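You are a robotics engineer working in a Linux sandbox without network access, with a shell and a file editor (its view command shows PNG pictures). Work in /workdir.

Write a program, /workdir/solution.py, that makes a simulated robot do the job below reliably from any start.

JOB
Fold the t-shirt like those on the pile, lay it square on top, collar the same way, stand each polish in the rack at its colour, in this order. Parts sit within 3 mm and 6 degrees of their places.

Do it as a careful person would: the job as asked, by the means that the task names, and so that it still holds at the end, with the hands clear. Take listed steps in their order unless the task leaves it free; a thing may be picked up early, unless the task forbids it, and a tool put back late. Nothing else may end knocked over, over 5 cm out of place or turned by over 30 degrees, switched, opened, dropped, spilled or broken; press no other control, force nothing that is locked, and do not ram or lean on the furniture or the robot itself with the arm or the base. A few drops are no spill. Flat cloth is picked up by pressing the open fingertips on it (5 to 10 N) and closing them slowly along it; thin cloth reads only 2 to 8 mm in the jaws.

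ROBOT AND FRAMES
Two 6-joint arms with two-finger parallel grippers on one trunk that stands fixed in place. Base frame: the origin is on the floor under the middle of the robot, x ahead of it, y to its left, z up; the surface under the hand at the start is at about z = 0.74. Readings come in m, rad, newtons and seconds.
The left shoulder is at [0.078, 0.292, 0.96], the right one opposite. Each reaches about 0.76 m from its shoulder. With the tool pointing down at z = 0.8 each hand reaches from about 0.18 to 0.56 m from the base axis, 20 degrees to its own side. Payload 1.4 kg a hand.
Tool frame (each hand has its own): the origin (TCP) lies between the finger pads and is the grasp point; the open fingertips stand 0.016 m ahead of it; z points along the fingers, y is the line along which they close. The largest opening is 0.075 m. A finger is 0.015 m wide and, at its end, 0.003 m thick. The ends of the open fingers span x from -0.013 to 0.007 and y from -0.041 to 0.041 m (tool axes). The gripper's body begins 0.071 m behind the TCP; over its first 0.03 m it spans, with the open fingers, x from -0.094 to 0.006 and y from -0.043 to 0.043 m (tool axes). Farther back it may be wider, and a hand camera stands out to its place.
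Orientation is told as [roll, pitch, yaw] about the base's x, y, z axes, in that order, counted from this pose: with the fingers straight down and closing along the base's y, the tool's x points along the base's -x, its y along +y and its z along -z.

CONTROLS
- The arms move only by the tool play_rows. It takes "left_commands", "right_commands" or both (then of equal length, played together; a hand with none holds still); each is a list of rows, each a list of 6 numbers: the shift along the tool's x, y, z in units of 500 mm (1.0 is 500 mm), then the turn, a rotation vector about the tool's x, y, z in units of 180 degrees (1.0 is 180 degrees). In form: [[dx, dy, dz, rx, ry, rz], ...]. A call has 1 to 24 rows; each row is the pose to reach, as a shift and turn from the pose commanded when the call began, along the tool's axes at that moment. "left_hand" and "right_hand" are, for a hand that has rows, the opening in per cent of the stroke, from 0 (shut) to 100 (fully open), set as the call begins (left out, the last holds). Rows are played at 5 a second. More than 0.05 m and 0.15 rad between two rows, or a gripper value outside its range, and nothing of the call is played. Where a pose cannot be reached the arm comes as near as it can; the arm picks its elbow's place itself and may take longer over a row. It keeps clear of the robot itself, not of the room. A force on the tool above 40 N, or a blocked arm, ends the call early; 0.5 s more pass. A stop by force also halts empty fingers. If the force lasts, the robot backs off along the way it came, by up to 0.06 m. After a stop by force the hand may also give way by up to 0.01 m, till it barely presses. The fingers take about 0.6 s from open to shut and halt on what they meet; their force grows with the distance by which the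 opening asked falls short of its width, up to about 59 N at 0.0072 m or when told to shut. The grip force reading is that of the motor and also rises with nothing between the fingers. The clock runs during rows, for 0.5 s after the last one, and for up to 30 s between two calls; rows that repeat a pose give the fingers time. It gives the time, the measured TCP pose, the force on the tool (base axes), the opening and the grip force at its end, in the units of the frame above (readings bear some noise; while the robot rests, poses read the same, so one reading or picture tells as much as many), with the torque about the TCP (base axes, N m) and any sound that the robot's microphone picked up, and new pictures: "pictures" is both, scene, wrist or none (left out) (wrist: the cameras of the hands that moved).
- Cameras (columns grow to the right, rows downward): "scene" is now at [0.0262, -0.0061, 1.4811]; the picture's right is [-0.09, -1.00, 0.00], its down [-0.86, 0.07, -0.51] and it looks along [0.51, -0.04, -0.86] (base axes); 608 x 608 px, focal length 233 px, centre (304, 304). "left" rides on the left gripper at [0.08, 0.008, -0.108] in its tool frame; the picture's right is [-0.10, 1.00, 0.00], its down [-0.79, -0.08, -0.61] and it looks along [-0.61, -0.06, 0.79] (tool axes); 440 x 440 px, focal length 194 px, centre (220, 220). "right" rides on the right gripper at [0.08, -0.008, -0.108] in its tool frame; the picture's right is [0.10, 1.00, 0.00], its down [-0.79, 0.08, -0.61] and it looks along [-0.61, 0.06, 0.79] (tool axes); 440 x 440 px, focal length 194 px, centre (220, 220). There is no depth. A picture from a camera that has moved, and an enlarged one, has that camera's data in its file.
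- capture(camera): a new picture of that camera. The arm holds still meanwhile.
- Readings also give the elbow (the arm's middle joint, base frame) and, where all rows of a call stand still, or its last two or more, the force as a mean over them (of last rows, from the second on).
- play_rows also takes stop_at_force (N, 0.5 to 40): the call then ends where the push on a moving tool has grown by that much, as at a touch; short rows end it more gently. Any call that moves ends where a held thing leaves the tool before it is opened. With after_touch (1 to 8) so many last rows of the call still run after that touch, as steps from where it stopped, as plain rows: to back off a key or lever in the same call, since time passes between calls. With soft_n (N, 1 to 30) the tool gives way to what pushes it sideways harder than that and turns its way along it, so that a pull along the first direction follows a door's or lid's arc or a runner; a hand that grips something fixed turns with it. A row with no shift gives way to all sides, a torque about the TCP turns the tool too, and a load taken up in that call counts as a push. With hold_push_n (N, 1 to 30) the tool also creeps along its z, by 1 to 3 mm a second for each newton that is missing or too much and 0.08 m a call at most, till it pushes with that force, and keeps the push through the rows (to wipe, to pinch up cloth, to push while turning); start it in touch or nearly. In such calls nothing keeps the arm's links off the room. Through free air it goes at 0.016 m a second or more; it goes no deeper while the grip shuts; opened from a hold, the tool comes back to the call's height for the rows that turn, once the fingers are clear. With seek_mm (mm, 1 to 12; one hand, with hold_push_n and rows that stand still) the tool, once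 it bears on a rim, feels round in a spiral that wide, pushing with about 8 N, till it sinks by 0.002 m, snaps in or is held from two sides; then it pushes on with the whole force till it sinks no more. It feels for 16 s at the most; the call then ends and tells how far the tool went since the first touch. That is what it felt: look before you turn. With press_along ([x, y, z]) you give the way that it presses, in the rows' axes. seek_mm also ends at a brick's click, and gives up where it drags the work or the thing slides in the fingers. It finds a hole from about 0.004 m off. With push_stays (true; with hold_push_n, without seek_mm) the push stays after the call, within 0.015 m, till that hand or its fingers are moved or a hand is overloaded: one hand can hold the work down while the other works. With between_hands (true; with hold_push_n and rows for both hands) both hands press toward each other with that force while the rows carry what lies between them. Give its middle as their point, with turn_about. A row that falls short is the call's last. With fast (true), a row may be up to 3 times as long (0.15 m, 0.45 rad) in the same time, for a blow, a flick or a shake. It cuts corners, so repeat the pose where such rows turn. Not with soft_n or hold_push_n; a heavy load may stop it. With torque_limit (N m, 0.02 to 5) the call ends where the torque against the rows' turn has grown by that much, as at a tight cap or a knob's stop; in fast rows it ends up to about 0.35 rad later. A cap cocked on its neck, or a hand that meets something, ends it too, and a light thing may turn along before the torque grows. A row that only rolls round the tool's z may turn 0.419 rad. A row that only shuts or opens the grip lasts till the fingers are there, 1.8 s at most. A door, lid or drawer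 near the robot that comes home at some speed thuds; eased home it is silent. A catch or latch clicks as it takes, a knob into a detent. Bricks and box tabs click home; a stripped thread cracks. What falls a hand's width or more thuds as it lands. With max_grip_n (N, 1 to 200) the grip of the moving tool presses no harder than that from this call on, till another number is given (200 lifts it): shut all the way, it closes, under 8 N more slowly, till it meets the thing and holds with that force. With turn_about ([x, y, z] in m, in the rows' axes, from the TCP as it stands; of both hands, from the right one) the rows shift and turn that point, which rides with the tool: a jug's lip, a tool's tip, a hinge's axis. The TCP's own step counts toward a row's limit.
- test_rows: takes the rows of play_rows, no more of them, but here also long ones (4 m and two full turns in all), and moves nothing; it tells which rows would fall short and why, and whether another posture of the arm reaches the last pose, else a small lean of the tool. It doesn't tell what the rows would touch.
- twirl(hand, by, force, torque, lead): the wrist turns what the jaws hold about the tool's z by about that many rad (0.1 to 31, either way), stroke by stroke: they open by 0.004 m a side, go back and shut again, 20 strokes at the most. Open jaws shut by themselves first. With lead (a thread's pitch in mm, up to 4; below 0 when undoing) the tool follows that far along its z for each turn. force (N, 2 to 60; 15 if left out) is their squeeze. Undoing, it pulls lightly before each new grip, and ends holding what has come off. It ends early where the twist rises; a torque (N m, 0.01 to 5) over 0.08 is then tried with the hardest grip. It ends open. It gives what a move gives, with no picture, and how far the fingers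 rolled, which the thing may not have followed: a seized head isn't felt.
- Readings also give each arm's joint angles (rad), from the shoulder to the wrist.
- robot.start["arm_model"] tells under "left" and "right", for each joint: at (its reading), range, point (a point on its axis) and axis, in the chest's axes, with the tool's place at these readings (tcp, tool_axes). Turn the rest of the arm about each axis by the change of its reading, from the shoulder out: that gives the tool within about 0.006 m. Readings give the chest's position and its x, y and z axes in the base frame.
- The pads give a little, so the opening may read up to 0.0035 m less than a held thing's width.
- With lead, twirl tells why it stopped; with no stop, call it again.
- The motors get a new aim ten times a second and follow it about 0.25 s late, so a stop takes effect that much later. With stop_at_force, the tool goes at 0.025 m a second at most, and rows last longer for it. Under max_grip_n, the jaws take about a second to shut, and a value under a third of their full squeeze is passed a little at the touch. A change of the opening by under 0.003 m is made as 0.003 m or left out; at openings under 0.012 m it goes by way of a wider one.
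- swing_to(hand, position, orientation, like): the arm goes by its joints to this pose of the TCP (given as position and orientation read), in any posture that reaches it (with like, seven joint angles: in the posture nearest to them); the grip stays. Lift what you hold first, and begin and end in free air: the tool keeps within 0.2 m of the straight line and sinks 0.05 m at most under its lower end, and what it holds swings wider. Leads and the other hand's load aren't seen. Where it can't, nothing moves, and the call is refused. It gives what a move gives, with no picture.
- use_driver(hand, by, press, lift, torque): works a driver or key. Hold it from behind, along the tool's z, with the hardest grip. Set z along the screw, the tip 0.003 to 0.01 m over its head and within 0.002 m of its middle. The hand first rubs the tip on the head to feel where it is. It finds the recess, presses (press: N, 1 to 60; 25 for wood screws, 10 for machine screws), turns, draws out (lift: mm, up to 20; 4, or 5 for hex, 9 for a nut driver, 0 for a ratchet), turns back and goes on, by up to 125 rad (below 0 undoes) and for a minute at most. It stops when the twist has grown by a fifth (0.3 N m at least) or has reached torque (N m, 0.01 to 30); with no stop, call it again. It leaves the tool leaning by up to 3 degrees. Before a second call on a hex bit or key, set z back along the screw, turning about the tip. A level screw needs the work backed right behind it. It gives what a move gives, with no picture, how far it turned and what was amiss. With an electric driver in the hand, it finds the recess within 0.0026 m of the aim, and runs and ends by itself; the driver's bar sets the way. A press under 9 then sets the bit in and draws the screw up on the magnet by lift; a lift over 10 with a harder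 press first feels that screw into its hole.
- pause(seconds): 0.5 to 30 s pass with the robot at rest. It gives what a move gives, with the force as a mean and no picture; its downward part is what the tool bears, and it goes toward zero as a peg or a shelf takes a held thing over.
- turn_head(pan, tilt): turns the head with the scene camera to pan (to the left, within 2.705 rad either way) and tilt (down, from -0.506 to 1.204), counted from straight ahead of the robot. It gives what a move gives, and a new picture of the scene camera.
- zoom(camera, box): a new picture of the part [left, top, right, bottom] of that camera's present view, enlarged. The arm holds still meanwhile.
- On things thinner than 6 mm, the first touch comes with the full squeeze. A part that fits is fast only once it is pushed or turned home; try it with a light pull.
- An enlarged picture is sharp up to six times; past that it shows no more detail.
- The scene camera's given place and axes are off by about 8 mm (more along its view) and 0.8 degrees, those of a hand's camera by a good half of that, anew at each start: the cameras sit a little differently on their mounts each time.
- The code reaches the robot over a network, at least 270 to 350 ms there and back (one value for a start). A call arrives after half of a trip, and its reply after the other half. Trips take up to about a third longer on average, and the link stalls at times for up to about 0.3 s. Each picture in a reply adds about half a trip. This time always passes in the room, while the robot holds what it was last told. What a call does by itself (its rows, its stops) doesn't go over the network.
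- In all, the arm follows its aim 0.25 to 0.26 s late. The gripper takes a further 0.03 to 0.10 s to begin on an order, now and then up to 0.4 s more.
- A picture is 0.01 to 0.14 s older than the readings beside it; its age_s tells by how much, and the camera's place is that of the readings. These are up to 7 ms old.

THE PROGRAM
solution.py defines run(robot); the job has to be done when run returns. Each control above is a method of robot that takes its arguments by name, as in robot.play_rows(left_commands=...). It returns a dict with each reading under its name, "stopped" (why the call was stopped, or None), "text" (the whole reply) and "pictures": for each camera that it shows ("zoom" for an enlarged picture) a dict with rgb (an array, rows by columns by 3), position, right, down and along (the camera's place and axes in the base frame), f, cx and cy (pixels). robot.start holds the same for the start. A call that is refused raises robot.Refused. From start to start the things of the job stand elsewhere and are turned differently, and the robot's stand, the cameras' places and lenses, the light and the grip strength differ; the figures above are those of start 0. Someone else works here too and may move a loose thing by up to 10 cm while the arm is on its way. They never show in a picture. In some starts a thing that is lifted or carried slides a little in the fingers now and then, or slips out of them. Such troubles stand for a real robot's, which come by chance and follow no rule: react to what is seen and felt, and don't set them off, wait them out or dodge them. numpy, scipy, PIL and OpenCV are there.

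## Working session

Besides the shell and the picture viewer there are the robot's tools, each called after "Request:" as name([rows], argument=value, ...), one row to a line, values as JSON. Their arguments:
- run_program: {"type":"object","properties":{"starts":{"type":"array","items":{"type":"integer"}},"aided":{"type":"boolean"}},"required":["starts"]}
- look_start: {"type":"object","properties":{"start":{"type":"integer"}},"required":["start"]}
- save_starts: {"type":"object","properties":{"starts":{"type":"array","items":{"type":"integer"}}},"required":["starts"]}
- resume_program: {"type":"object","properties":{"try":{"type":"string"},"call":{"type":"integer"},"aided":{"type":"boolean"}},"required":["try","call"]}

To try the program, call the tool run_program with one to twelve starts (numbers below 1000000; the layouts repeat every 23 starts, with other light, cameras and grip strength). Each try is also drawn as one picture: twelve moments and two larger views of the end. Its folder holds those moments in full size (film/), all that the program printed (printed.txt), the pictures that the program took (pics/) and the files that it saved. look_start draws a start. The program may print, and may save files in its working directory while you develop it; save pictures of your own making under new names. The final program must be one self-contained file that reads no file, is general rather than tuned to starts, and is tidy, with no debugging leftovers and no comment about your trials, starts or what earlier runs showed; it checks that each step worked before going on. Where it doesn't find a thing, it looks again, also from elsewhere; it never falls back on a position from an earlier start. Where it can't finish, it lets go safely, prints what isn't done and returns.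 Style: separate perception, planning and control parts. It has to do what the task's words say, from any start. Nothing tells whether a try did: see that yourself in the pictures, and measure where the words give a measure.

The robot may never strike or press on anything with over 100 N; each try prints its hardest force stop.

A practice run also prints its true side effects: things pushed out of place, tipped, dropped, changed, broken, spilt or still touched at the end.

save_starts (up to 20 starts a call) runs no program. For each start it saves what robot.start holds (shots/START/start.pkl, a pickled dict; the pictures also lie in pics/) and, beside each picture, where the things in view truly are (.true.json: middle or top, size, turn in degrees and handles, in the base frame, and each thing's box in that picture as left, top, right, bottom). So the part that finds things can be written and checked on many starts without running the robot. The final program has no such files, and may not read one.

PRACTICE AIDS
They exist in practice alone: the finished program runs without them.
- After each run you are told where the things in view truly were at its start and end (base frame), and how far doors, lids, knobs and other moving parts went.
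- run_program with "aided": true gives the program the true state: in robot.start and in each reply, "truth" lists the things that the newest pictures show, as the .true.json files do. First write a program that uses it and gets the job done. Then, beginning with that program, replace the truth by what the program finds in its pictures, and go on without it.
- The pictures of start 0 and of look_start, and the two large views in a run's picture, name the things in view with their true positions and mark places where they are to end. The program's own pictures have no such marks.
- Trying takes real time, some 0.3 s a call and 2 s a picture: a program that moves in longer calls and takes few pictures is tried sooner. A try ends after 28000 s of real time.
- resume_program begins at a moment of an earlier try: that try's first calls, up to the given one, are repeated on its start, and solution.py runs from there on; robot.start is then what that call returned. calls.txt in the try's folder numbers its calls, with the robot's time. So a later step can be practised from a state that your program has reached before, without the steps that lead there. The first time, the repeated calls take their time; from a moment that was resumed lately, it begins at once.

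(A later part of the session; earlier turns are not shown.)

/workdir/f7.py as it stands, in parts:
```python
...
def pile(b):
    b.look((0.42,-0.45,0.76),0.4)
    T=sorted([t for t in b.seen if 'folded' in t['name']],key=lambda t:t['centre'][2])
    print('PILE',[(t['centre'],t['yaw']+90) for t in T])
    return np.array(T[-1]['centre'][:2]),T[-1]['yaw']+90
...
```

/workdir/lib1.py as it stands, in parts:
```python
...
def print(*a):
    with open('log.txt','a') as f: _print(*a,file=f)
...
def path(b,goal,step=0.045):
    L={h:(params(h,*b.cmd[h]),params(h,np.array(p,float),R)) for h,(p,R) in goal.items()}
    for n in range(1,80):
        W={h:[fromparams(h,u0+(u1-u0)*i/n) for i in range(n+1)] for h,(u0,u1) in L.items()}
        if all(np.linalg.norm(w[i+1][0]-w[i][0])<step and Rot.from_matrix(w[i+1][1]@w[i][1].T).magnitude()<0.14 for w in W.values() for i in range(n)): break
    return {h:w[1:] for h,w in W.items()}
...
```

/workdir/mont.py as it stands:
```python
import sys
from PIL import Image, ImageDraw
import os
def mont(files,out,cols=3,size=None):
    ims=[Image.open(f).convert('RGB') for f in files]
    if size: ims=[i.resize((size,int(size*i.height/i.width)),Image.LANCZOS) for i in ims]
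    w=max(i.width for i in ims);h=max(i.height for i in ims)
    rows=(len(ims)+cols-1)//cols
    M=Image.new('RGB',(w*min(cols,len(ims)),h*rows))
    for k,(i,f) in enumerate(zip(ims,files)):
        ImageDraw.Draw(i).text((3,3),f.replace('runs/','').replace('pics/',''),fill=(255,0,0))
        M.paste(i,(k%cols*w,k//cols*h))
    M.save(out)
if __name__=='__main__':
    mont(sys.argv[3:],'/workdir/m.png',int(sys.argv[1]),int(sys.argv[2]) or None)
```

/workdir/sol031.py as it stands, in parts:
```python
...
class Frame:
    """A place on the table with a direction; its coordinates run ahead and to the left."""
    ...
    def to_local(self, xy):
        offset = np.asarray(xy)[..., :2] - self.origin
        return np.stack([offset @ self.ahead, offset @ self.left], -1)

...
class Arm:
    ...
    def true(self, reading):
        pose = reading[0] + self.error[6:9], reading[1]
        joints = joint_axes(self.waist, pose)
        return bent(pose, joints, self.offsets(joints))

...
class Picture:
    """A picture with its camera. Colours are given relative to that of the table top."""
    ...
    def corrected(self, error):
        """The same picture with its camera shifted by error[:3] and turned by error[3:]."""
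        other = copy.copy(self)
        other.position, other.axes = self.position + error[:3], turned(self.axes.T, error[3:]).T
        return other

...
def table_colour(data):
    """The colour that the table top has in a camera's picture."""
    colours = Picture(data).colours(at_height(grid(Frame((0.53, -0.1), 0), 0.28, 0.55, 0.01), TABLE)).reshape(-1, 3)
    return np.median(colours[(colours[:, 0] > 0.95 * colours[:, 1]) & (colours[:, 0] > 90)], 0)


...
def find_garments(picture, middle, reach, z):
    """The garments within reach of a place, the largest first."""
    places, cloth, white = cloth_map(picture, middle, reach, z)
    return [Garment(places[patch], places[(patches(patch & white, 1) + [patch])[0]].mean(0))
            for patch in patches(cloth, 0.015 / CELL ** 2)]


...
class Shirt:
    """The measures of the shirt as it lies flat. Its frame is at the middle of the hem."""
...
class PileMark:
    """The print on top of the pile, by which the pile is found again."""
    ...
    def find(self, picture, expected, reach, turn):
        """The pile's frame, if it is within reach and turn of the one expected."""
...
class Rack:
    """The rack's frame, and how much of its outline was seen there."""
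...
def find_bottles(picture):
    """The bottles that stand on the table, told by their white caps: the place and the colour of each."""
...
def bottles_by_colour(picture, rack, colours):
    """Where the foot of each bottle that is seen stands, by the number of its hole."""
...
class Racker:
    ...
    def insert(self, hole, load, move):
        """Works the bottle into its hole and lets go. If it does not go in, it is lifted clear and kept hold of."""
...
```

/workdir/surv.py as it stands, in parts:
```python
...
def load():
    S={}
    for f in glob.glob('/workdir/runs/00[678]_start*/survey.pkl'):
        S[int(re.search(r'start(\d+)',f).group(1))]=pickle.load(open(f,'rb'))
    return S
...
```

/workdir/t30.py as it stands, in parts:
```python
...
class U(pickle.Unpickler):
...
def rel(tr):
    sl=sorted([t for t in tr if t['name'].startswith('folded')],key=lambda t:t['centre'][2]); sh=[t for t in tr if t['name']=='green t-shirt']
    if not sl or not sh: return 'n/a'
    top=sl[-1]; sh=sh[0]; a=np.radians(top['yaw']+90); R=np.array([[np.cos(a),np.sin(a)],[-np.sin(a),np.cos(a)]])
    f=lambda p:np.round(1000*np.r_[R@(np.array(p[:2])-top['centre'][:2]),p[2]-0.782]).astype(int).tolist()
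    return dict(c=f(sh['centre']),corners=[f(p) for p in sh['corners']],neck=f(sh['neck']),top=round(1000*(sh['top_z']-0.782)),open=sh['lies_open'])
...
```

```bash
cd /workdir; cat src/b_polish.py; ls runs | tail -15; ls runs/031_*0/ | head -30
```

```text
RACK_TOP, RACK_SIZE = TABLE + 0.02, np.array([0.15, 0.11])
HOLES = np.array([(0.05, 0.032), (0.0, 0.032), (-0.05, 0.032), (0.025, -0.0202), (-0.025, -0.0202)])
DOTS, HOLE_RADIUS, HOLE_DEPTH, DOT_RADIUS = HOLES - (0.0, 0.0225), 0.0126, 0.01, 0.006
BOTTLE_HEIGHT, BOTTLE_RADIUS, CAP_RADIUS, LABEL = 0.052, 0.012, 0.0075, (0.0118, 0.0212)
BOTTLE_SPREAD = np.array([0.003, 0.003, 0.003, 0.025, 0.025, 0.0])
POLISH_AREA = Frame((0.48, 0.25), 0), 0.34, 0.33


def hue(colours):
    return normalised(np.nan_to_num(colours, nan=1.0) + np.float32(0.05))


def peaks(scores, apart, least):
    """The cells of a map that are the highest within so many cells, the highest first."""
    cells = np.argwhere((scores == ndimage.maximum_filter(scores, 2 * apart + 1)) & (scores > least))
    return [tuple(cell) for cell in sorted(cells, key=lambda cell: -scores[tuple(cell)])]


def spot_kernel(spots, radius, angle, step):
    """A filter that takes the mean over round spots on the rack, turned by angle."""
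    reach = int(0.09 / step)
    kernel = np.zeros((2 * reach + 1,) * 2, np.float32)
    for row, column in np.rint(Frame((0, 0), angle).to_base(spots) / step).astype(int) + reach:
        cv2.circle(kernel, (int(column), int(row)), round(radius / step), 1, -1)
    return kernel / kernel.sum()


def search_rack(picture, area, last):
    """The frame in which holes and dots stand out from the wood in the rack's pattern, and how well they do.
    As bottles hide the pattern, the frame in which the rack was last seen is favoured."""
    step = 0.002
    places = grid(*area, step)
    colours = np.nan_to_num(picture.colours(at_height(places, RACK_TOP)), nan=1.0)
    wood = cv2.medianBlur(np.clip(128 * colours, 0, 255).astype(np.uint8), 25) / np.float32(128)
    painted = np.minimum(length(hue(colours) - hue(wood)) / 0.12, 1)
    unlike = np.maximum(painted, np.clip(3 - 3 * length(colours) / (length(wood) + 0.01), 0, 1))
    bare = np.r_[HOLES + (0.025, 0), HOLES - (0.025, 0), DOTS + (0.013, 0), DOTS - (0.013, 0)]
    found = []
    for angle in range(0, 360, 4):
        scores = (cv2.filter2D(painted, -1, 0.5 * spot_kernel(DOTS, 0.003, angle, step))
                  + cv2.filter2D(unlike, -1, 0.5 * spot_kernel(HOLES, 0.009, angle, step) - spot_kernel(bare, 0.002, angle, step)))
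        if last and abs(wrap(angle - last.angle)) < 10:
            scores += 0.2 * (length(places - last.origin) < 0.012)
        cell = np.unravel_index(scores.argmax(), scores.shape)
        found.append((Frame(places[cell], angle + area[0].angle), scores[cell]))
    return max(found, key=lambda pair: pair[1])


def rings(middles, radius, angles):
    """Points on level circles, with the tangent at each."""
    points = np.reshape(middles, (-1, 1, 3)) + at_height(radius * unit(angles), 0.0)
    return points.reshape(-1, 3), np.tile(at_height(unit(angles + 90), 0.0), (len(points), 1))


def joined(parts):
    return tuple(np.concatenate(column) for column in zip(*parts))


def rack_outline(sides=False):
    """Points and tangents on the rims of the holes and dots, and if asked on the edges of the rack's top."""
    points, normals = outline_points(RACK_SIZE / 2 * [(1, 1), (-1, 1), (-1, -1), (1, -1)], 0.007, 0.01)
    return joined([rings(at_height(HOLES, 0.0), HOLE_RADIUS, np.arange(0, 360, 12)),
                   rings(at_height(DOTS, 0.0007), DOT_RADIUS, np.arange(0, 360, 15))]
                  + [(at_height(points, 0.0), np.cross(UP, at_height(normals, 0.0)))] * sides)


def bottle_outline(viewpoint):
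    """The edges of a bottle's foot, label and cap, and its sides, as seen from a point in its own axes."""
    facing, label = bearing(viewpoint), BOTTLE_RADIUS + 0.0003
    parts = [rings(height * UP, radius, facing + np.linspace(-65, 65, count)) for height, radius, count in
             ((0.0004, BOTTLE_RADIUS - 0.0007, 21), (LABEL[0], label, 11), (LABEL[1], label, 11), (0.03, CAP_RADIUS, 11))]
    parts.append(rings(BOTTLE_HEIGHT * UP, CAP_RADIUS - 0.001, facing + np.linspace(135, 225, 7)))
    for radius, heights in ((BOTTLE_RADIUS, (0.003, 0.009)), (label, (0.013, 0.02)), (CAP_RADIUS, (0.032, 0.0355))):
        graze = np.degrees(np.arccos(radius / length(viewpoint[:2])))
        sides, _ = rings(np.outer(np.linspace(*heights, 7), UP), radius, facing + np.array([-graze, graze]))
        parts.append((sides, np.tile(UP, (len(sides), 1))))
    return joined(parts)


def edge_planes(picture, points, tangents, reach):
    """Looks for the edge within reach of each point of an outline.

    Gives which points have one, and the normals of the planes through the camera that touch those edges."""
    rays = points - picture.position
    across = normalised(np.cross(tangents, rays))
    pixel = length(rays).mean() / picture.focal
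    blur, offsets = max(pixel, reach / 6), np.linspace(-1.5 * reach, 1.5 * reach, 61)
    lines = rays[:, None] + offsets[:, None] * across[:, None]
    colours = np.mean([picture.colours(picture.position + lines + along * tangents[:, None])
                       for along in np.linspace(-0.0006, 0.0006, 5)], 0)
    sigma = blur / (offsets[1] - offsets[0])
    slopes = ndimage.gaussian_filter1d(hue(colours) * 2 + np.sqrt(colours), sigma, axis=1, order=1, mode="nearest")
    steps = np.nan_to_num(2.5 * sigma * length(slopes))
    summit = (steps >= ndimage.maximum_filter1d(steps, 5, axis=1)) & (abs(offsets) <= reach) & (steps > 0.025)
    best = (summit * np.sqrt(steps) * np.exp(-0.5 * (offsets / reach) ** 2)).argmax(1)
    rows = np.nonzero(summit.any(1))[0]
    return rows, normalised(np.cross(tangents[rows], lines[rows, best[rows]]))


def fit_outline(picture, pose, outline, spread, reaches):
    """Moves a thing till its outline lies on edges in the picture; spread tells how far it is likely to be off.

    Gives its pose and the share of the outline that was found."""
    def moved(shares):
        return pose[0] + shares[:3] * spread[:3], turned(pose[1], shares[3:] * spread[3:])

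    (points, tangents), shares = outline, np.zeros(6)
    for reach in reaches:
        place, axes = moved(shares)
        rows, planes = edge_planes(picture, place + points @ axes.T, tangents @ axes.T, reach)

        def misses(shares):
            place, axes = moved(shares)
            return ((place + points[rows] @ axes.T - picture.position) * planes).sum(1) / (0.2 * reach)

        def residuals(shares):
            off = misses(shares)
            return np.r_[off / np.sqrt(1 + off ** 2 / 2), shares]

        shares = optimize.least_squares(residuals, shares, max_nfev=12).x
    return moved(shares), np.sum(abs(misses(shares)) < 2) / len(points)


def flat_pose(frame, z):
    return at_height(frame.origin, z), turned(np.eye(3), np.radians(frame.angle) * UP)


def rim_of(rack, hole):
    """The middle of a hole's rim, given the rack's pose."""
    return rack[0] + rack[1] @ np.r_[HOLES[hole], 0.0]


class Rack:
    """The rack's frame, and how much of its outline was seen there."""

    def __init__(self, picture, last=None):
        frame, self.likeness = search_rack(picture, POLISH_AREA, last)
        (place, axes), _ = fit_outline(picture, flat_pose(frame, RACK_TOP), rack_outline(),
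                                       np.array([0.01, 0.01, 0, 0, 0, 0.1]), (0.005, 0.003, 0.002))
        self.frame = Frame(place, bearing(axes[:, 0]))
        self.seats = at_height(self.frame.to_base(HOLES), RACK_TOP - HOLE_DEPTH)
        self.colours = picture.colours(at_height(self.frame.to_base(DOTS), RACK_TOP)[None])[0]

    def covers(self, place, margin=0.0):
        return (abs(self.frame.to_local(place)) < RACK_SIZE / 2 + margin).all(-1)


def find_bottles(picture):
    """The bottles that stand on the table, told by their white caps: the place and the colour of each."""
    places = grid(*POLISH_AREA, 0.002)
    away = unit(bearing(places - picture.position[:2]))

    def seen(beyond, aside, height):
        return picture.colours(at_height(places + beyond * away + aside * away[..., ::-1] * (-1, 1), TABLE + height))

    def white(*where):
        colours = np.nan_to_num(seen(*where))
        return np.clip(6 * (colours[..., 2] - colours[..., 0]), 0, 1) * (colours[..., 0] > 0.7)

    def unlike_table(*where):
        return np.minimum(length(np.nan_to_num(seen(*where), nan=1.0) - 1) / 0.4, 1)

    cap = np.mean([white(0, aside, height) for aside in (-0.0045, 0.0045) for height in (0.036, 0.045, 0.053)], 0)
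    round_cap = np.mean([white(0, -0.0115, 0.048), white(0, 0.0115, 0.048), white(0.008, 0, 0.056)], 0)
    body = np.mean([unlike_table(0, aside, height) for aside in (-0.009, 0.009) for height in (0.004, 0.024)], 0)
    scores = ndimage.gaussian_filter(cap - 0.7 * round_cap + 0.5 * (body - 1), 1)
    shoulder = np.median([seen(-0.011, aside, 0.0255) for aside in (-0.004, 0, 0.004)], 0)
    return [(at_height(places[cell], TABLE), shoulder[cell], scores[cell]) for cell in peaks(scores, 10, 0.55)]


def in_sight(picture, points, balls):
    """Which points are in the picture and not hidden by balls, given as rows of middle and radius."""
    pixels = picture.pixels(points)
    rays, middles = normalised(points - picture.position), balls[:, :3] - picture.position
    hidden = (length(np.cross(rays[:, None], middles)) < balls[:, 3]) & (rays @ middles.T < length(points - picture.position)[:, None])
    return ((pixels > 8) & (pixels < picture.rgb.shape[0] - 8)).all(1) & ~hidden.any(1)


def shifted_onto_edges(picture, pose, outline, shifts):
    """A thing's pose after the one of some shifts that brings most of its outline onto edges in the picture."""
    points, tangents = pose[0] + outline[0] @ pose[1].T, outline[1] @ pose[1].T
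    shades = hue(picture.rgb) * 2 + np.sqrt(picture.rgb)
    along = normalised(picture.pixels(points + 0.001 * tangents) - picture.pixels(points))
    pixels = picture.pixels(points + shifts[:, None]).astype(np.float32)
    right, down = (cv2.remap(ndimage.gaussian_filter(shades, (1.2, 1.2, 0), order + (0,)), pixels, None, cv2.INTER_LINEAR)
                   for order in ((0, 1), (1, 0)))
    strengths = np.minimum(length(right * along[:, 1:] - down * along[:, :1]), 0.03)
    return pose[0] + shifts[strengths.sum(1).argmax()], pose[1]


def shifts_within(reaches, step):
    return np.stack(np.meshgrid(*(step * np.arange(-round(reach / step), round(reach / step) + 1) for reach in reaches)),
                    -1).reshape(-1, 3)


def fit_bottle(picture, pose, reaches):
    """A bottle's pose within reach of a guess in x, y and z, and the share of its outline that was found."""
    outline = bottle_outline((picture.position - pose[0]) @ pose[1])
    ray = normalised(pose[0] + 0.02 * UP - picture.position)
    shifts = shifts_within(reaches, 0.001)
    if reaches[2]:
        shifts = shifts[abs(shifts @ ray) < 0.0006]
    return fit_outline(picture, shifted_onto_edges(picture, pose, outline, shifts), outline, BOTTLE_SPREAD,
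                       (0.002, 0.0012, 0.0006))


def refit_bottle(close_up, pose):
    outline = bottle_outline((close_up.position - pose[0]) @ pose[1])
    return fit_outline(close_up, pose, outline, BOTTLE_SPREAD, (0.003, 0.0015, 0.0006))


def fit_rack(picture, pose, balls, rise):
    """The rack's pose near a guess whose height may be off by rise, and the share that was found of what
    balls leave in sight of it."""
    def outline(pose):
        points, tangents = rack_outline(sides=True)
        seen = in_sight(picture, pose[0] + points @ pose[1].T, balls)
        return points[seen], tangents[seen]

    if len(outline(pose)[0]) < 30:
        return pose, 0.0
    pose = shifted_onto_edges(picture, pose, outline(pose), shifts_within((0.016, 0.016, rise), 0.0015))
    return fit_outline(picture, pose, outline(pose), np.array([0.003, 0.003, rise / 2, 0.02, 0.02, 0.02]), (0.003, 0.002, 0.0012))


def hiding(hand, feet):
    """Balls that cover the fingers and the bottles with these feet."""
    return np.array([np.r_[backed(hand, back)[0], 0.016 + 0.4 * back] for back in (0.01, 0.03, 0.06)]
                    + [np.r_[foot + height * UP, radius] for foot in feet
                       for height, radius in ((0.011, 0.0155), (0.022, 0.0145), (0.035, 0.011), (0.047, 0.012))])


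def bottles_by_colour(picture, rack, colours):
    """Where the foot of each bottle that is seen stands, by the number of its hole."""
    found = find_bottles(picture)[:len(colours) + 2]
    if not found:
        return {}
    unlike = length(hue(colours)[:, None] - hue(np.array([bottle[1] for bottle in found])))
    feet = {}
    for hole, index in zip(*optimize.linear_sum_assignment(unlike - 0.2 * np.array([bottle[2] for bottle in found]))):
        if unlike[hole, index] < 0.2:
            cap = picture.pixels(found[index][0] + 0.044 * UP)
            seated, on_top = (at_height(picture.on_level(cap, z + 0.044), z) for z in (RACK_TOP - HOLE_DEPTH, RACK_TOP))
            feet[hole] = (seated if length(rack.seats - seated).min() < 0.007
                          else on_top if rack.covers(on_top) else found[index][0])
    return feet
030_start1028
030_start1029
030_start1032
031_start0
031_start1
031_start10
031_start11
031_start14
031_start17
031_start21
031_start4
031_start5
031_start7
031_start8
031_start9
runs/031_start0/:
a_half.png
c_laid.png
calls.txt
d_end.png
e_edge0.png
e_edge1.png
film
film.png
log.txt
pics
printed.txt
record.pkl
solution.py

runs/031_start10/:
a_half.png
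c_laid.png
calls.txt
d_end.png
e_edge0.png
e_edge1.png
film
film.png
log.txt
pics
printed.txt
record.pkl
solution.py
```

```bash
cd /workdir; sed -n 10,42p src/c_planning.py; python3 mont.py 4 400 runs/031_start{11,4,21,0}/e_edge0.png runs/031_start{11,4,21,0}/e_edge1.png runs/031_start{11,4,21,0}/d_end.png; for s in 11 4 21 0 8 1; do echo $s; grep -h "   rel" runs/031_start$s/log.txt | sed -n '1p;$p'; done
```

```text
             ((0.5, -0.12, 0.84), -45, 42, -45), ((0.58, 0.05, 0.86), -100, 22, -30)],
    "right": [((0.36, -0.2, 0.90), 20, 0, 0), ((0.45, 0.0, 0.86), -50, 5, 35), ((0.55, -0.1, 0.84), 22, 30, 22),
              ((0.6, -0.28, 0.86), 90, 15, 0), ((0.30, -0.25, 1.05), 20, 12, 20)]}
HALF_FOLD_PLACE = Frame((0.50, -0.065), 72)   # within both hands' reach, as is the pile's place beside it
PILE_STAGE, STAGE_LEEWAY, HOME_LEEWAY = Frame((0.405, -0.348), 82), (0.027, 0.018, 11), (0.018, 0.018, 8)


def by_hand(steps):
    return {hand: [step[hand] for step in steps] for hand in steps[0]}


class HalfFold:
    """Both hands pinch the shirt's waist, lift it so that its halves hang back to back, and lay it down."""
    OPENING, INSET, WAIST_LINE, HANG, TAUT = 0.05, 0.035, 0.245, 0.265, 0.002

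    def __init__(self, models, shirt, goal):
        self.models, self.goal = models, goal
        self.line, self.spread = shirt.frame.moved(self.WAIST_LINE), shirt.width / 2 - self.INSET

    def hands(self, line, height, taut=TAUT, lean=0.0, level=False):
        poses = {}
        for hand, side in zip(HANDS, (1, -1)):
            place = at_height(line.point(0, side * (self.spread + taut)), TABLE + height)
            axes = attitude(line.angle - 90, lean * line.ahead * (hand == "right"))
            poses[hand] = self.models[hand].nearest(place, axes, 0.495, level)
        return poses

    def pinch(self):
        return self.hands(self.line, 0.002, taut=0.0, level=True)

    def vary(self, hands):
        """The grips stay where they are, as the fold depends on them."""

11
   rel 
   rel {'c': [-7, 10, 13], 'corners': [[-116, -67, 30], [-102, 115, 23], [105, -92, 5], [107, 108, 11]], 'neck': [114, -8, 6], 'top': 48, 'open': 0.27}
4
   rel 
   rel {'c': [-8, 11, 11], 'corners': [[-124, -75, 32], [-116, 119, 16], [101, -104, 14], [101, 119, 10]], 'neck': [113, -2, 7], 'top': 41, 'open': 0.29}
21
   rel 
   rel {'c': [2, 8, 12], 'corners': [[-111, -61, 19], [-105, 112, 12], [105, -105, 6], [125, 92, 9]], 'neck': [120, -4, 4], 'top': 38, 'open': 0.27}
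0
   rel 
   rel {'c': [-10, 10, 13], 'corners': [[-114, -69, 30], [-105, 106, 17], [108, 117, 6], [110, -95, 10]], 'neck': [119, -2, 1], 'top': 51, 'open': 0.28}
8
   rel 
   rel {'c': [-7, 9, 12], 'corners': [[-110, 116, 12], [-104, -85, 30], [105, 116, 8], [111, -100, 11]], 'neck': [118, 3, 0], 'top': 47, 'open': 0.28}
1
   rel 
   rel {'c': [-10, 7, 12], 'corners': [[-113, -79, 24], [-111, 117, 9], [110, -95, 9], [115, 102, 5]], 'neck': [109, -7, 5], 'top': 50, 'open': 0.29}
```

View /workdir/m.png

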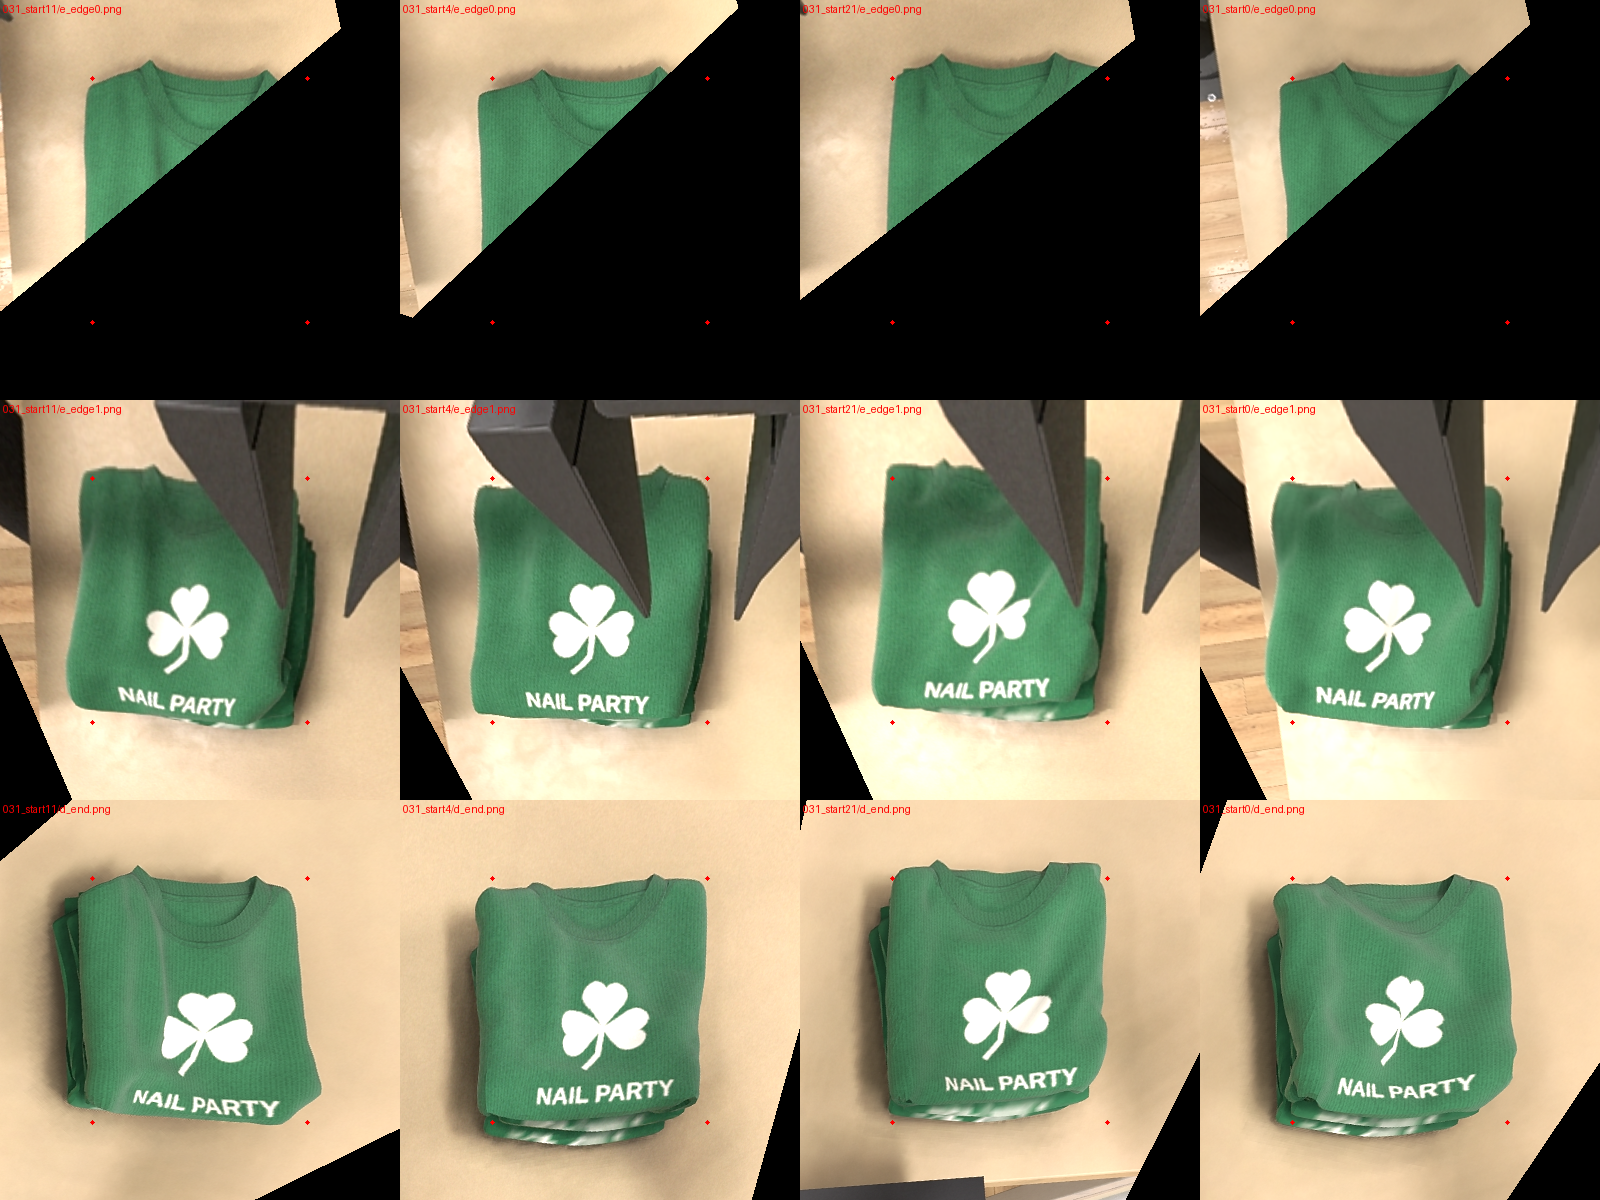

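```bash
cd /workdir; cp -r src src_031; grep -ih "someone\|moved by\|slip\|slid" runs/0[23]*/printed.txt | sed 's/[0-9.]\+/N/g' | sort | uniq -c | sort -rn | head; cat runs/031_start4/printed.txt | head -30; cat t30.py | head -30; cat fake.py | head -60
```

```text
      1   File "solutionNpy", line N, in slide_pile
import pickle,sys,numpy as np,json,glob
np.set_printoptions(suppress=True,linewidth=200)
class U(pickle.Unpickler):
    def find_class(s,m,n):
        try: return super().find_class(m,n)
        except Exception: return type(n,(),{'__init__':lambda s,*a:None,'__new__':lambda c,*a:object.__new__(c)})
def rel(tr):
    sl=sorted([t for t in tr if t['name'].startswith('folded')],key=lambda t:t['centre'][2]); sh=[t for t in tr if t['name']=='green t-shirt']
    if not sl or not sh: return 'n/a'
    top=sl[-1]; sh=sh[0]; a=np.radians(top['yaw']+90); R=np.array([[np.cos(a),np.sin(a)],[-np.sin(a),np.cos(a)]])
    f=lambda p:np.round(1000*np.r_[R@(np.array(p[:2])-top['centre'][:2]),p[2]-0.782]).astype(int).tolist()
    return dict(c=f(sh['centre']),corners=[f(p) for p in sh['corners']],neck=f(sh['neck']),top=round(1000*(sh['top_z']-0.782)),open=sh['lies_open'])
if __name__=='__main__':
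  for s in [1,4,5,7,11,12,15]:
    r=U(open(f'runs/023_start{s}/record.pkl','rb')).load()
    L=r['looks']
    for name,pic,col,err,tr,*c in L:
        if name in('return_pile',) or (name=='fold_onto_pile' and pic is [l for l in L if l[0]=='fold_onto_pile'][-1][1]):
            print(s,name[:4],rel(tr))
  for s in range(6):
    for f in glob.glob(f'shots/{s}/pics/*scene*.true.json'):
        t=json.load(open(f)); t=t if isinstance(t,list) else t.get('things',t)
        print(s,[(x['centre'],x.get('yaw')) for x in t if x['name'].startswith('folded')])
"""kinematic dry run of solution.py: checks row limits and reach"""
import numpy as np, pickle, sys, os, traceback
from scipy.spatial.transform import Rotation as Rot
import lib1 as L, surv
class Fake:
    class Refused(Exception): pass
    def __init__(s,start):
        s.start=pickle.load(open(f'/workdir/shots/{start}/start.pkl','rb')); s.sv=surv.load()[start%23]
        s.p={h:(np.array(s.start[h+'_position']),L.rpy2R(s.start[h+'_orientation'])) for h in L.H}; s.t=0; s.gap={h:0.075 for h in L.H}
    def rep(s,**k):
        d={'clock':s.t,'stopped':None,'text':'clock','pictures':{h:s.start['pictures'][h] for h in L.H}}
        for h in L.H:
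            p,R=s.p[h]; d[h+'_position']=p; d[h+'_orientation']=Rot.from_matrix(R@L.R0).as_euler('xyz'); d[h+'_ft_force']=[0,0,0]; d[h+'_finger_gap']=max(0.014 if h=='left' else 0.006,s.gap[h]); d[h+'_finger_force']=0
        d.update(k); return d
    def pause(s,**k): return s.rep()
    def turn_head(s,**k): return s.rep(pictures=s.sv[0]['pictures'])
    def zoom(s,**k): return s.rep(pictures={'zoom':s.sv[3]['pictures']['zoom'] if k['camera']=='scene' and k['box'][2]<330 else s.sv[0]['pictures']['scene']})
    def play_rows(s,**k):
        for h in L.H:
            if h+'_commands' not in k: continue
            p0,Q=s.p[h]; prev=(p0,Q); n=len(k[h+'_commands']); assert 1<=n<=24
            if h+'_hand' in k: s.gap[h]=k[h+'_hand']*0.00075
            bad=[]
            for r in k[h+'_commands']:
                p=p0+Q@np.array(r[:3])*0.5; R=Q@Rot.from_rotvec(np.array(r[3:])*np.pi).as_matrix(); m=3 if k.get('fast') else 1
                assert np.linalg.norm(p-prev[0])<=0.05*m and Rot.from_matrix(R@prev[1].T).magnitude()<=0.15*m,'row too long'
                tp=p+L.TIP*R[:,2]; D,a,q1,q3,q4,q5,q6=j=L.joints(h,tp,R); cam=p+R@[0.08,0,-0.108]
                if D>0.512 or abs(q4)>1.5 or abs(q6)>2.04 or abs(q5)>1.5 or D<0.17 or cam[2]<0.765: bad.append((np.round(tp,3),np.round(j,2),round(cam[2],3)))
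                prev=(p,R)
            if bad: print('  t',round(s.t,1),h,len(bad),bad[-1])
            s.p[h]=prev
        s.t+=n*0.2+0.9; return s.rep()
if __name__=='__main__':
    os.chdir('/tmp'); sys.path.insert(0,'/workdir'); import solution as S
    S.calibrated=lambda h,v,t:(S.Arm(h),1.0)
    S.find_bottles0=S.find_bottles; S.fit_bottle=lambda p,pose,*a:(pose,0.9); S.fit_rack=lambda p,f,*a:(f,0.9); S.Folder.find_half=lambda s:(s.arms.park(*S.HANDS),setattr(s,'half',type('H',(),dict(frame=S.HALF_FOLD_PLACE,points=s.shirt.points))))
    S.has_moved=lambda p,q:False; S.Racker.clear_the_way=lambda s:s.survey()
    S.Folder.find_pile=lambda s,e: (s.arms.look("right",S.view_of(s.arms.models["right"],e.origin,0.33,100)),e)[1]
    for st in map(int,sys.argv[1:]):
        open('log.txt','w'); f=Fake(st); print('start',st)
        try: S.run(f)
        except Exception: traceback.print_exc()
        print('  time',round(f.t))
```

```bash
cd /workdir; for s in 0 9 14 11 8 17 5 4 1 7 10 21; do echo -n "$s: "; grep -h "^REACHED" runs/031_start$s/log.txt | awk '{printf "%s/%s ", $2,$3}'; echo -n " BARE "; grep -h "^BARE" runs/031_start$s/log.txt | awk '{printf "%.3f ", $2}'; echo -n " like "; grep -h "^PILE" runs/031_start$s/log.txt | awk '{printf "%.2f ", $NF}';  echo -n " CAL "; grep -h "^CAL" runs/031_start$s/log.txt | awk '{printf "%.2f ", $3}'; echo -n " HALF "; grep -h "^HALF" runs/031_start$s/log.txt | awk '{printf "%.2f %.3f ", $3, $4}'; echo; done; grep -h "^PRE " runs/030_*/log.txt runs/031_*/log.txt | awk '$NF<0.6' | head -20
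```

```text
0: 8/8 7/7 5/5 6/6 4/4 8/8 8/8  BARE 0.000 0.000  like 0.98 0.98 0.98 0.98 1.00 1.00 1.00 1.00  CAL 0.74 0.83  HALF 0.97 0.255 0.97 0.255 
9: 7/7 7/7 7/7 8/8 8/8 8/8 8/8 0/2 2/2  BARE 0.000 0.000  like 0.98 0.98 0.98 0.98 1.00 1.00 1.00 0.99 0.99 0.99  CAL 0.78 0.75  HALF 1.00 0.248 1.00 0.248 
14: 10/10 10/10 2/2 6/6 8/8 15/15  BARE 0.000 0.000  like 0.98 0.98 0.98 0.98 1.00 1.00 1.00  CAL 0.84 0.76  HALF 1.00 0.238 1.00 0.238 
11: 6/6 10/10 10/10 3/3 11/11 5/5 6/6 6/6  BARE 0.000 0.001  like 0.98 0.98 0.98 0.98 0.98 1.00 1.00 1.00 1.00  CAL 0.84 0.84  HALF 0.98 0.251 0.98 0.251 
8: 7/7 6/6 8/8 8/8 3/3 8/8 7/7  BARE 0.000 0.000  like 0.98 0.98 0.98 0.98 1.00 1.00 1.00 1.00  CAL 0.77 0.86  HALF 0.98 0.251 0.98 0.251 
17: 8/8 7/7 5/5 5/5 7/7 7/7  BARE 0.000 0.000  like 0.98 0.98 0.98 0.98 1.00 1.00 0.99  CAL 0.72 0.75  HALF 1.00 0.246 1.00 0.246 
5: 10/10 9/9 3/3 6/6 8/8 8/8 8/8  BARE 0.000 0.000  like 0.98 0.98 0.98 0.98 1.00 0.99 0.99 0.98  CAL 0.76 0.75  HALF 0.99 0.252 0.99 0.253 
4: 8/8 8/8 6/6 6/6 4/4 9/9 9/9  BARE 0.000 0.000  like 0.98 0.98 0.98 0.98 1.00 1.00 1.00 1.00  CAL 0.73 0.81  HALF 0.99 0.250 0.99 0.251 
1: 7/7 7/7 6/6 8/8 6/6 6/6  BARE 0.000 0.000  like 0.98 0.98 0.97 0.98 1.00 1.00 1.00  CAL 0.84 0.86  HALF 1.00 0.246 1.00 0.246 
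7: 8/8 10/10 10/10 8/8  BARE 0.000 0.000  like 0.98 0.98 0.98 1.00 1.00  CAL 0.80 0.82  HALF 0.99 0.250 0.99 0.249 
10: 6/6 7/7 3/3 7/7 5/5 9/9  BARE 0.000 0.000  like 0.98 0.98 0.98 0.98 1.00 1.00 1.00  CAL 0.85 0.70  HALF 1.00 0.255 1.00 0.255 
21: 7/7 9/9 2/2 3/3 12/12 5/5  BARE 0.000 0.000  like 0.98 0.98 0.98 0.98 0.98 0.99 0.99  CAL 0.75 0.89  HALF 0.98 0.249 0.98 0.251 
PRE 0 1 [0.5 1.8 2.2] 0.53
PRE 1 1 [ 1.5 -1.3  1.2] 0.59
PRE 1 1 [-1.3 -3.4 -0.3] 0.59
```

```bash
cd /workdir; cat > t40.py <<'EOF'
import sys,glob,numpy as np,os
os.chdir('/tmp'); sys.path.insert(0,'/workdir'); import solution as S
from t30 import U,rel
for s in [0,9,14,11,8,17,5,4,1,7,10,21]:
    r=U(open(f'/workdir/runs/031_start{s}/record.pkl','rb')).load()
    name,pic,col,err,tr,*_=r['looks'][0]
    p=S.Picture(pic,col).corrected(err); sh=S.Shirt(p,S.find_garments(p,(0.5,-0.14),(0.36,0.4),S.CLOTH_TOP)[0])
    sh0=[x for x in r['shots'] if x['tag']=='laid'][0]; P=S.Picture(sh0['picture'],150); pile=S.Frame(sh0['pile'],sh0['pile'][2])
    m=S.PileMark(sh.pattern,S.LAID_TOP,S.PILE_PRINT); f=m.find(P,pile,0.05,30)
    g=S.find_garments(P,pile.origin,(0.25,0.25),S.LAID_TOP-0.008)[0]; loc=pile.to_local(g.points)
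    print(s,round(m.likeness,2),f and (np.round(1000*pile.to_local(f.origin)),round(f.angle-pile.angle,1)),np.round(1000*loc.min(0)),np.round(1000*loc.max(0)),rel(sh0['truth']))
EOF
python3 t40.py
```

```text
0 0.98 (array([19., -1.]), -3.3) [-133. -100.] [118. 120.] {'c': [-7, 9, 14], 'corners': [[-101, -79, 34], [112, -95, 9], [112, 118, 12], [-110, 97, 31]], 'neck': [122, -1, -2], 'top': 51, 'open': 0.28}
9 0.99 (array([10.,  9.]), -0.9) [-123. -103.] [116. 129.] {'c': [-2, 21, 13], 'corners': [[-101, -71, 37], [123, -70, 0], [105, 124, 16], [-110, 120, 16]], 'neck': [115, 10, 7], 'top': 53, 'open': 0.27}
14 0.99 (array([10.,  1.]), -2.1) [-131.  -99.] [111. 118.] {'c': [-8, 8, 15], 'corners': [[-123, -77, 19], [99, -98, 9], [94, 115, 1], [-107, 105, 6]], 'neck': [108, 1, 2], 'top': 45, 'open': 0.27}
11 0.98 (array([15., -2.]), -4.9) [-130. -103.] [123. 121.] {'c': [-1, 12, 13], 'corners': [[-109, -67, 30], [113, -88, 6], [111, 112, 14], [-106, 106, 27]], 'neck': [121, -5, 5], 'top': 48, 'open': 0.27}
8 0.99 (array([19.,  1.]), 0.1) [-118.  -99.] [116. 119.] {'c': [-2, 12, 12], 'corners': [[-97, -84, 30], [117, -95, 12], [108, 118, 4], [-107, 117, 11]], 'neck': [120, 8, -3], 'top': 47, 'open': 0.28}
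17 0.97 (array([15.,  2.]), 2.3) [-122. -102.] [120. 119.] {'c': [0, 11, 15], 'corners': [[-95, -69, 36], [114, -99, 8], [107, 109, 29], [-118, 104, 29]], 'neck': [119, 10, 7], 'top': 56, 'open': 0.27}
5 0.98 (array([27., -6.]), -1.2) [-116. -100.] [124. 109.] {'c': [2, 6, 15], 'corners': [[-89, -81, 28], [127, -83, 8], [116, 103, 10], [-98, 100, 16]], 'neck': [124, -8, -4], 'top': 53, 'open': 0.26}
4 0.99 (array([15., -2.]), -1.3) [-125. -105.] [128. 121.] {'c': [-1, 12, 11], 'corners': [[-115, -79, 33], [111, -101, 13], [105, 123, 11], [-113, 114, 19]], 'neck': [120, 2, 6], 'top': 41, 'open': 0.29}
1 0.99 (array([13.,  4.]), -2.2) [-127. -103.] [117. 119.] {'c': [-3, 9, 12], 'corners': [[-110, -74, 0], [122, -87, 6], [114, 113, -2], [-110, 113, 11]], 'neck': [117, 1, 3], 'top': 51, 'open': 0.29}
7 0.97 (array([16.,  4.]), -1.3) [-126. -100.] [121. 120.] {'c': [-1, 15, 15], 'corners': [[-119, -50, 36], [104, -83, 11], [112, 114, 22], [-110, 103, 35]], 'neck': [116, 1, 4], 'top': 44, 'open': 0.26}
10 0.99 (array([21., -4.]), -1.2) [-126. -109.] [115. 112.] {'c': [-6, 5, 14], 'corners': [[-98, -86, 8], [115, -90, 8], [109, 107, 8], [-113, 89, 30]], 'neck': [120, -4, -1], 'top': 51, 'open': 0.27}
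21 0.98 (array([28., -1.]), 0.5) [-109. -100.] [135. 115.] {'c': [9, 8, 12], 'corners': [[-96, -71, 12], [124, -99, 19], [128, 97, 8], [-101, 108, 15]], 'neck': [128, 3, 3], 'top': 39, 'open': 0.27}
```

```bash
cd /workdir; cat > t41.py <<'EOF'
import sys,glob,numpy as np,os,pickle,json
os.chdir('/tmp'); sys.path.insert(0,'/workdir'); import solution as S
for s in range(12):
    st=pickle.load(open(f'/workdir/shots/{s}/start.pkl','rb')); d=st['pictures']['left']
    P=S.Picture(d,S.table_colour(d))
    t=json.load(open(glob.glob(f'/workdir/shots/{s}/pics/*scene*.true.json')[0])); t=t if isinstance(t,list) else t.get('things',t)
    tb=[x['centre'][:2] for x in t if 'polish' in x['name'] and 'rack' not in x['name']]; tr=[x for x in t if 'rack' in x['name']][0]
    rack=S.Rack(P); B=S.find_bottles(P); feet=S.bottles_by_colour(P,rack,rack.colours)
    print(s,np.round(d['position'],2),'rack',round(rack.likeness,2),np.round(1000*(rack.frame.origin-tr['centre'][:2])),len(B),{int(h):np.round(1000*min((f[:2]-np.array(b) for b in tb),key=np.linalg.norm)).tolist() for h,f in feet.items()})
EOF
python3 t41.py
```

```text
0 [0.2  0.19 1.14] rack 0.5 [-50.  12.] 5 {0: [-32.0, 22.0], 2: [99.0, -189.0], 4: [36.0, 24.0]}
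1 [0.26 0.32 1.07] rack 0.8 [-13.  17.] 5 {0: [128.0, -214.0], 2: [-5.0, -3.0], 3: [1.0, -0.0], 4: [6.0, -4.0]}
2 [0.15 0.51 1.09] rack 0.42 [-198. -222.] 5 {1: [74.0, -207.0], 3: [-13.0, -22.0], 4: [-16.0, -19.0]}
3 [0.26 0.21 1.07] rack 0.77 [-19.  -1.] 5 {0: [-3.0, 3.0], 2: [-10.0, 7.0], 4: [-11.0, 3.0]}
4 [0.27 0.18 1.07] rack 0.83 [14. -7.] 5 {0: [15.0, 3.0], 1: [15.0, -1.0], 2: [10.0, -5.0], 3: [8.0, -1.0], 4: [13.0, -1.0]}
5 [0.25 0.29 1.13] rack 0.72 [ 47. -22.] 5 {1: [28.0, -11.0], 2: [4.0, 6.0], 3: [-66.0, -103.0]}
6 [0.29 0.31 1.07] rack 0.78 [14. -8.] 6 {0: [12.0, 3.0], 1: [13.0, 0.0], 2: [5.0, 0.0], 3: [62.0, -180.0], 4: [4.0, 4.0]}
7 [0.18 0.59 1.07] rack 0.38 [218. 145.] 3 {1: [3.0, 30.0], 4: [-4.0, 29.0]}
8 [0.26 0.22 1.07] rack 0.78 [10. -3.] 5 {0: [4.0, -3.0], 1: [6.0, -3.0], 2: [116.0, 285.0], 4: [8.0, -6.0]}
9 [0.24 0.28 1.07] rack 0.81 [-14. -12.] 6 {0: [-4.0, -10.0], 2: [-6.0, -13.0], 3: [168.0, -203.0], 4: [-10.0, -12.0]}
10 [0.25 0.23 1.07] rack 0.5 [-1. 14.] 5 {0: [0.0, 1.0], 1: [3.0, 4.0], 2: [83.0, -175.0], 3: [-1.0, 5.0]}
11 [0.14 0.52 1.07] rack 0.37 [-197. -151.] 4 {1: [25.0, 28.0], 2: [-33.0, 41.0], 3: [-13.0, 10.0], 4: [52.0, -129.0]}
```

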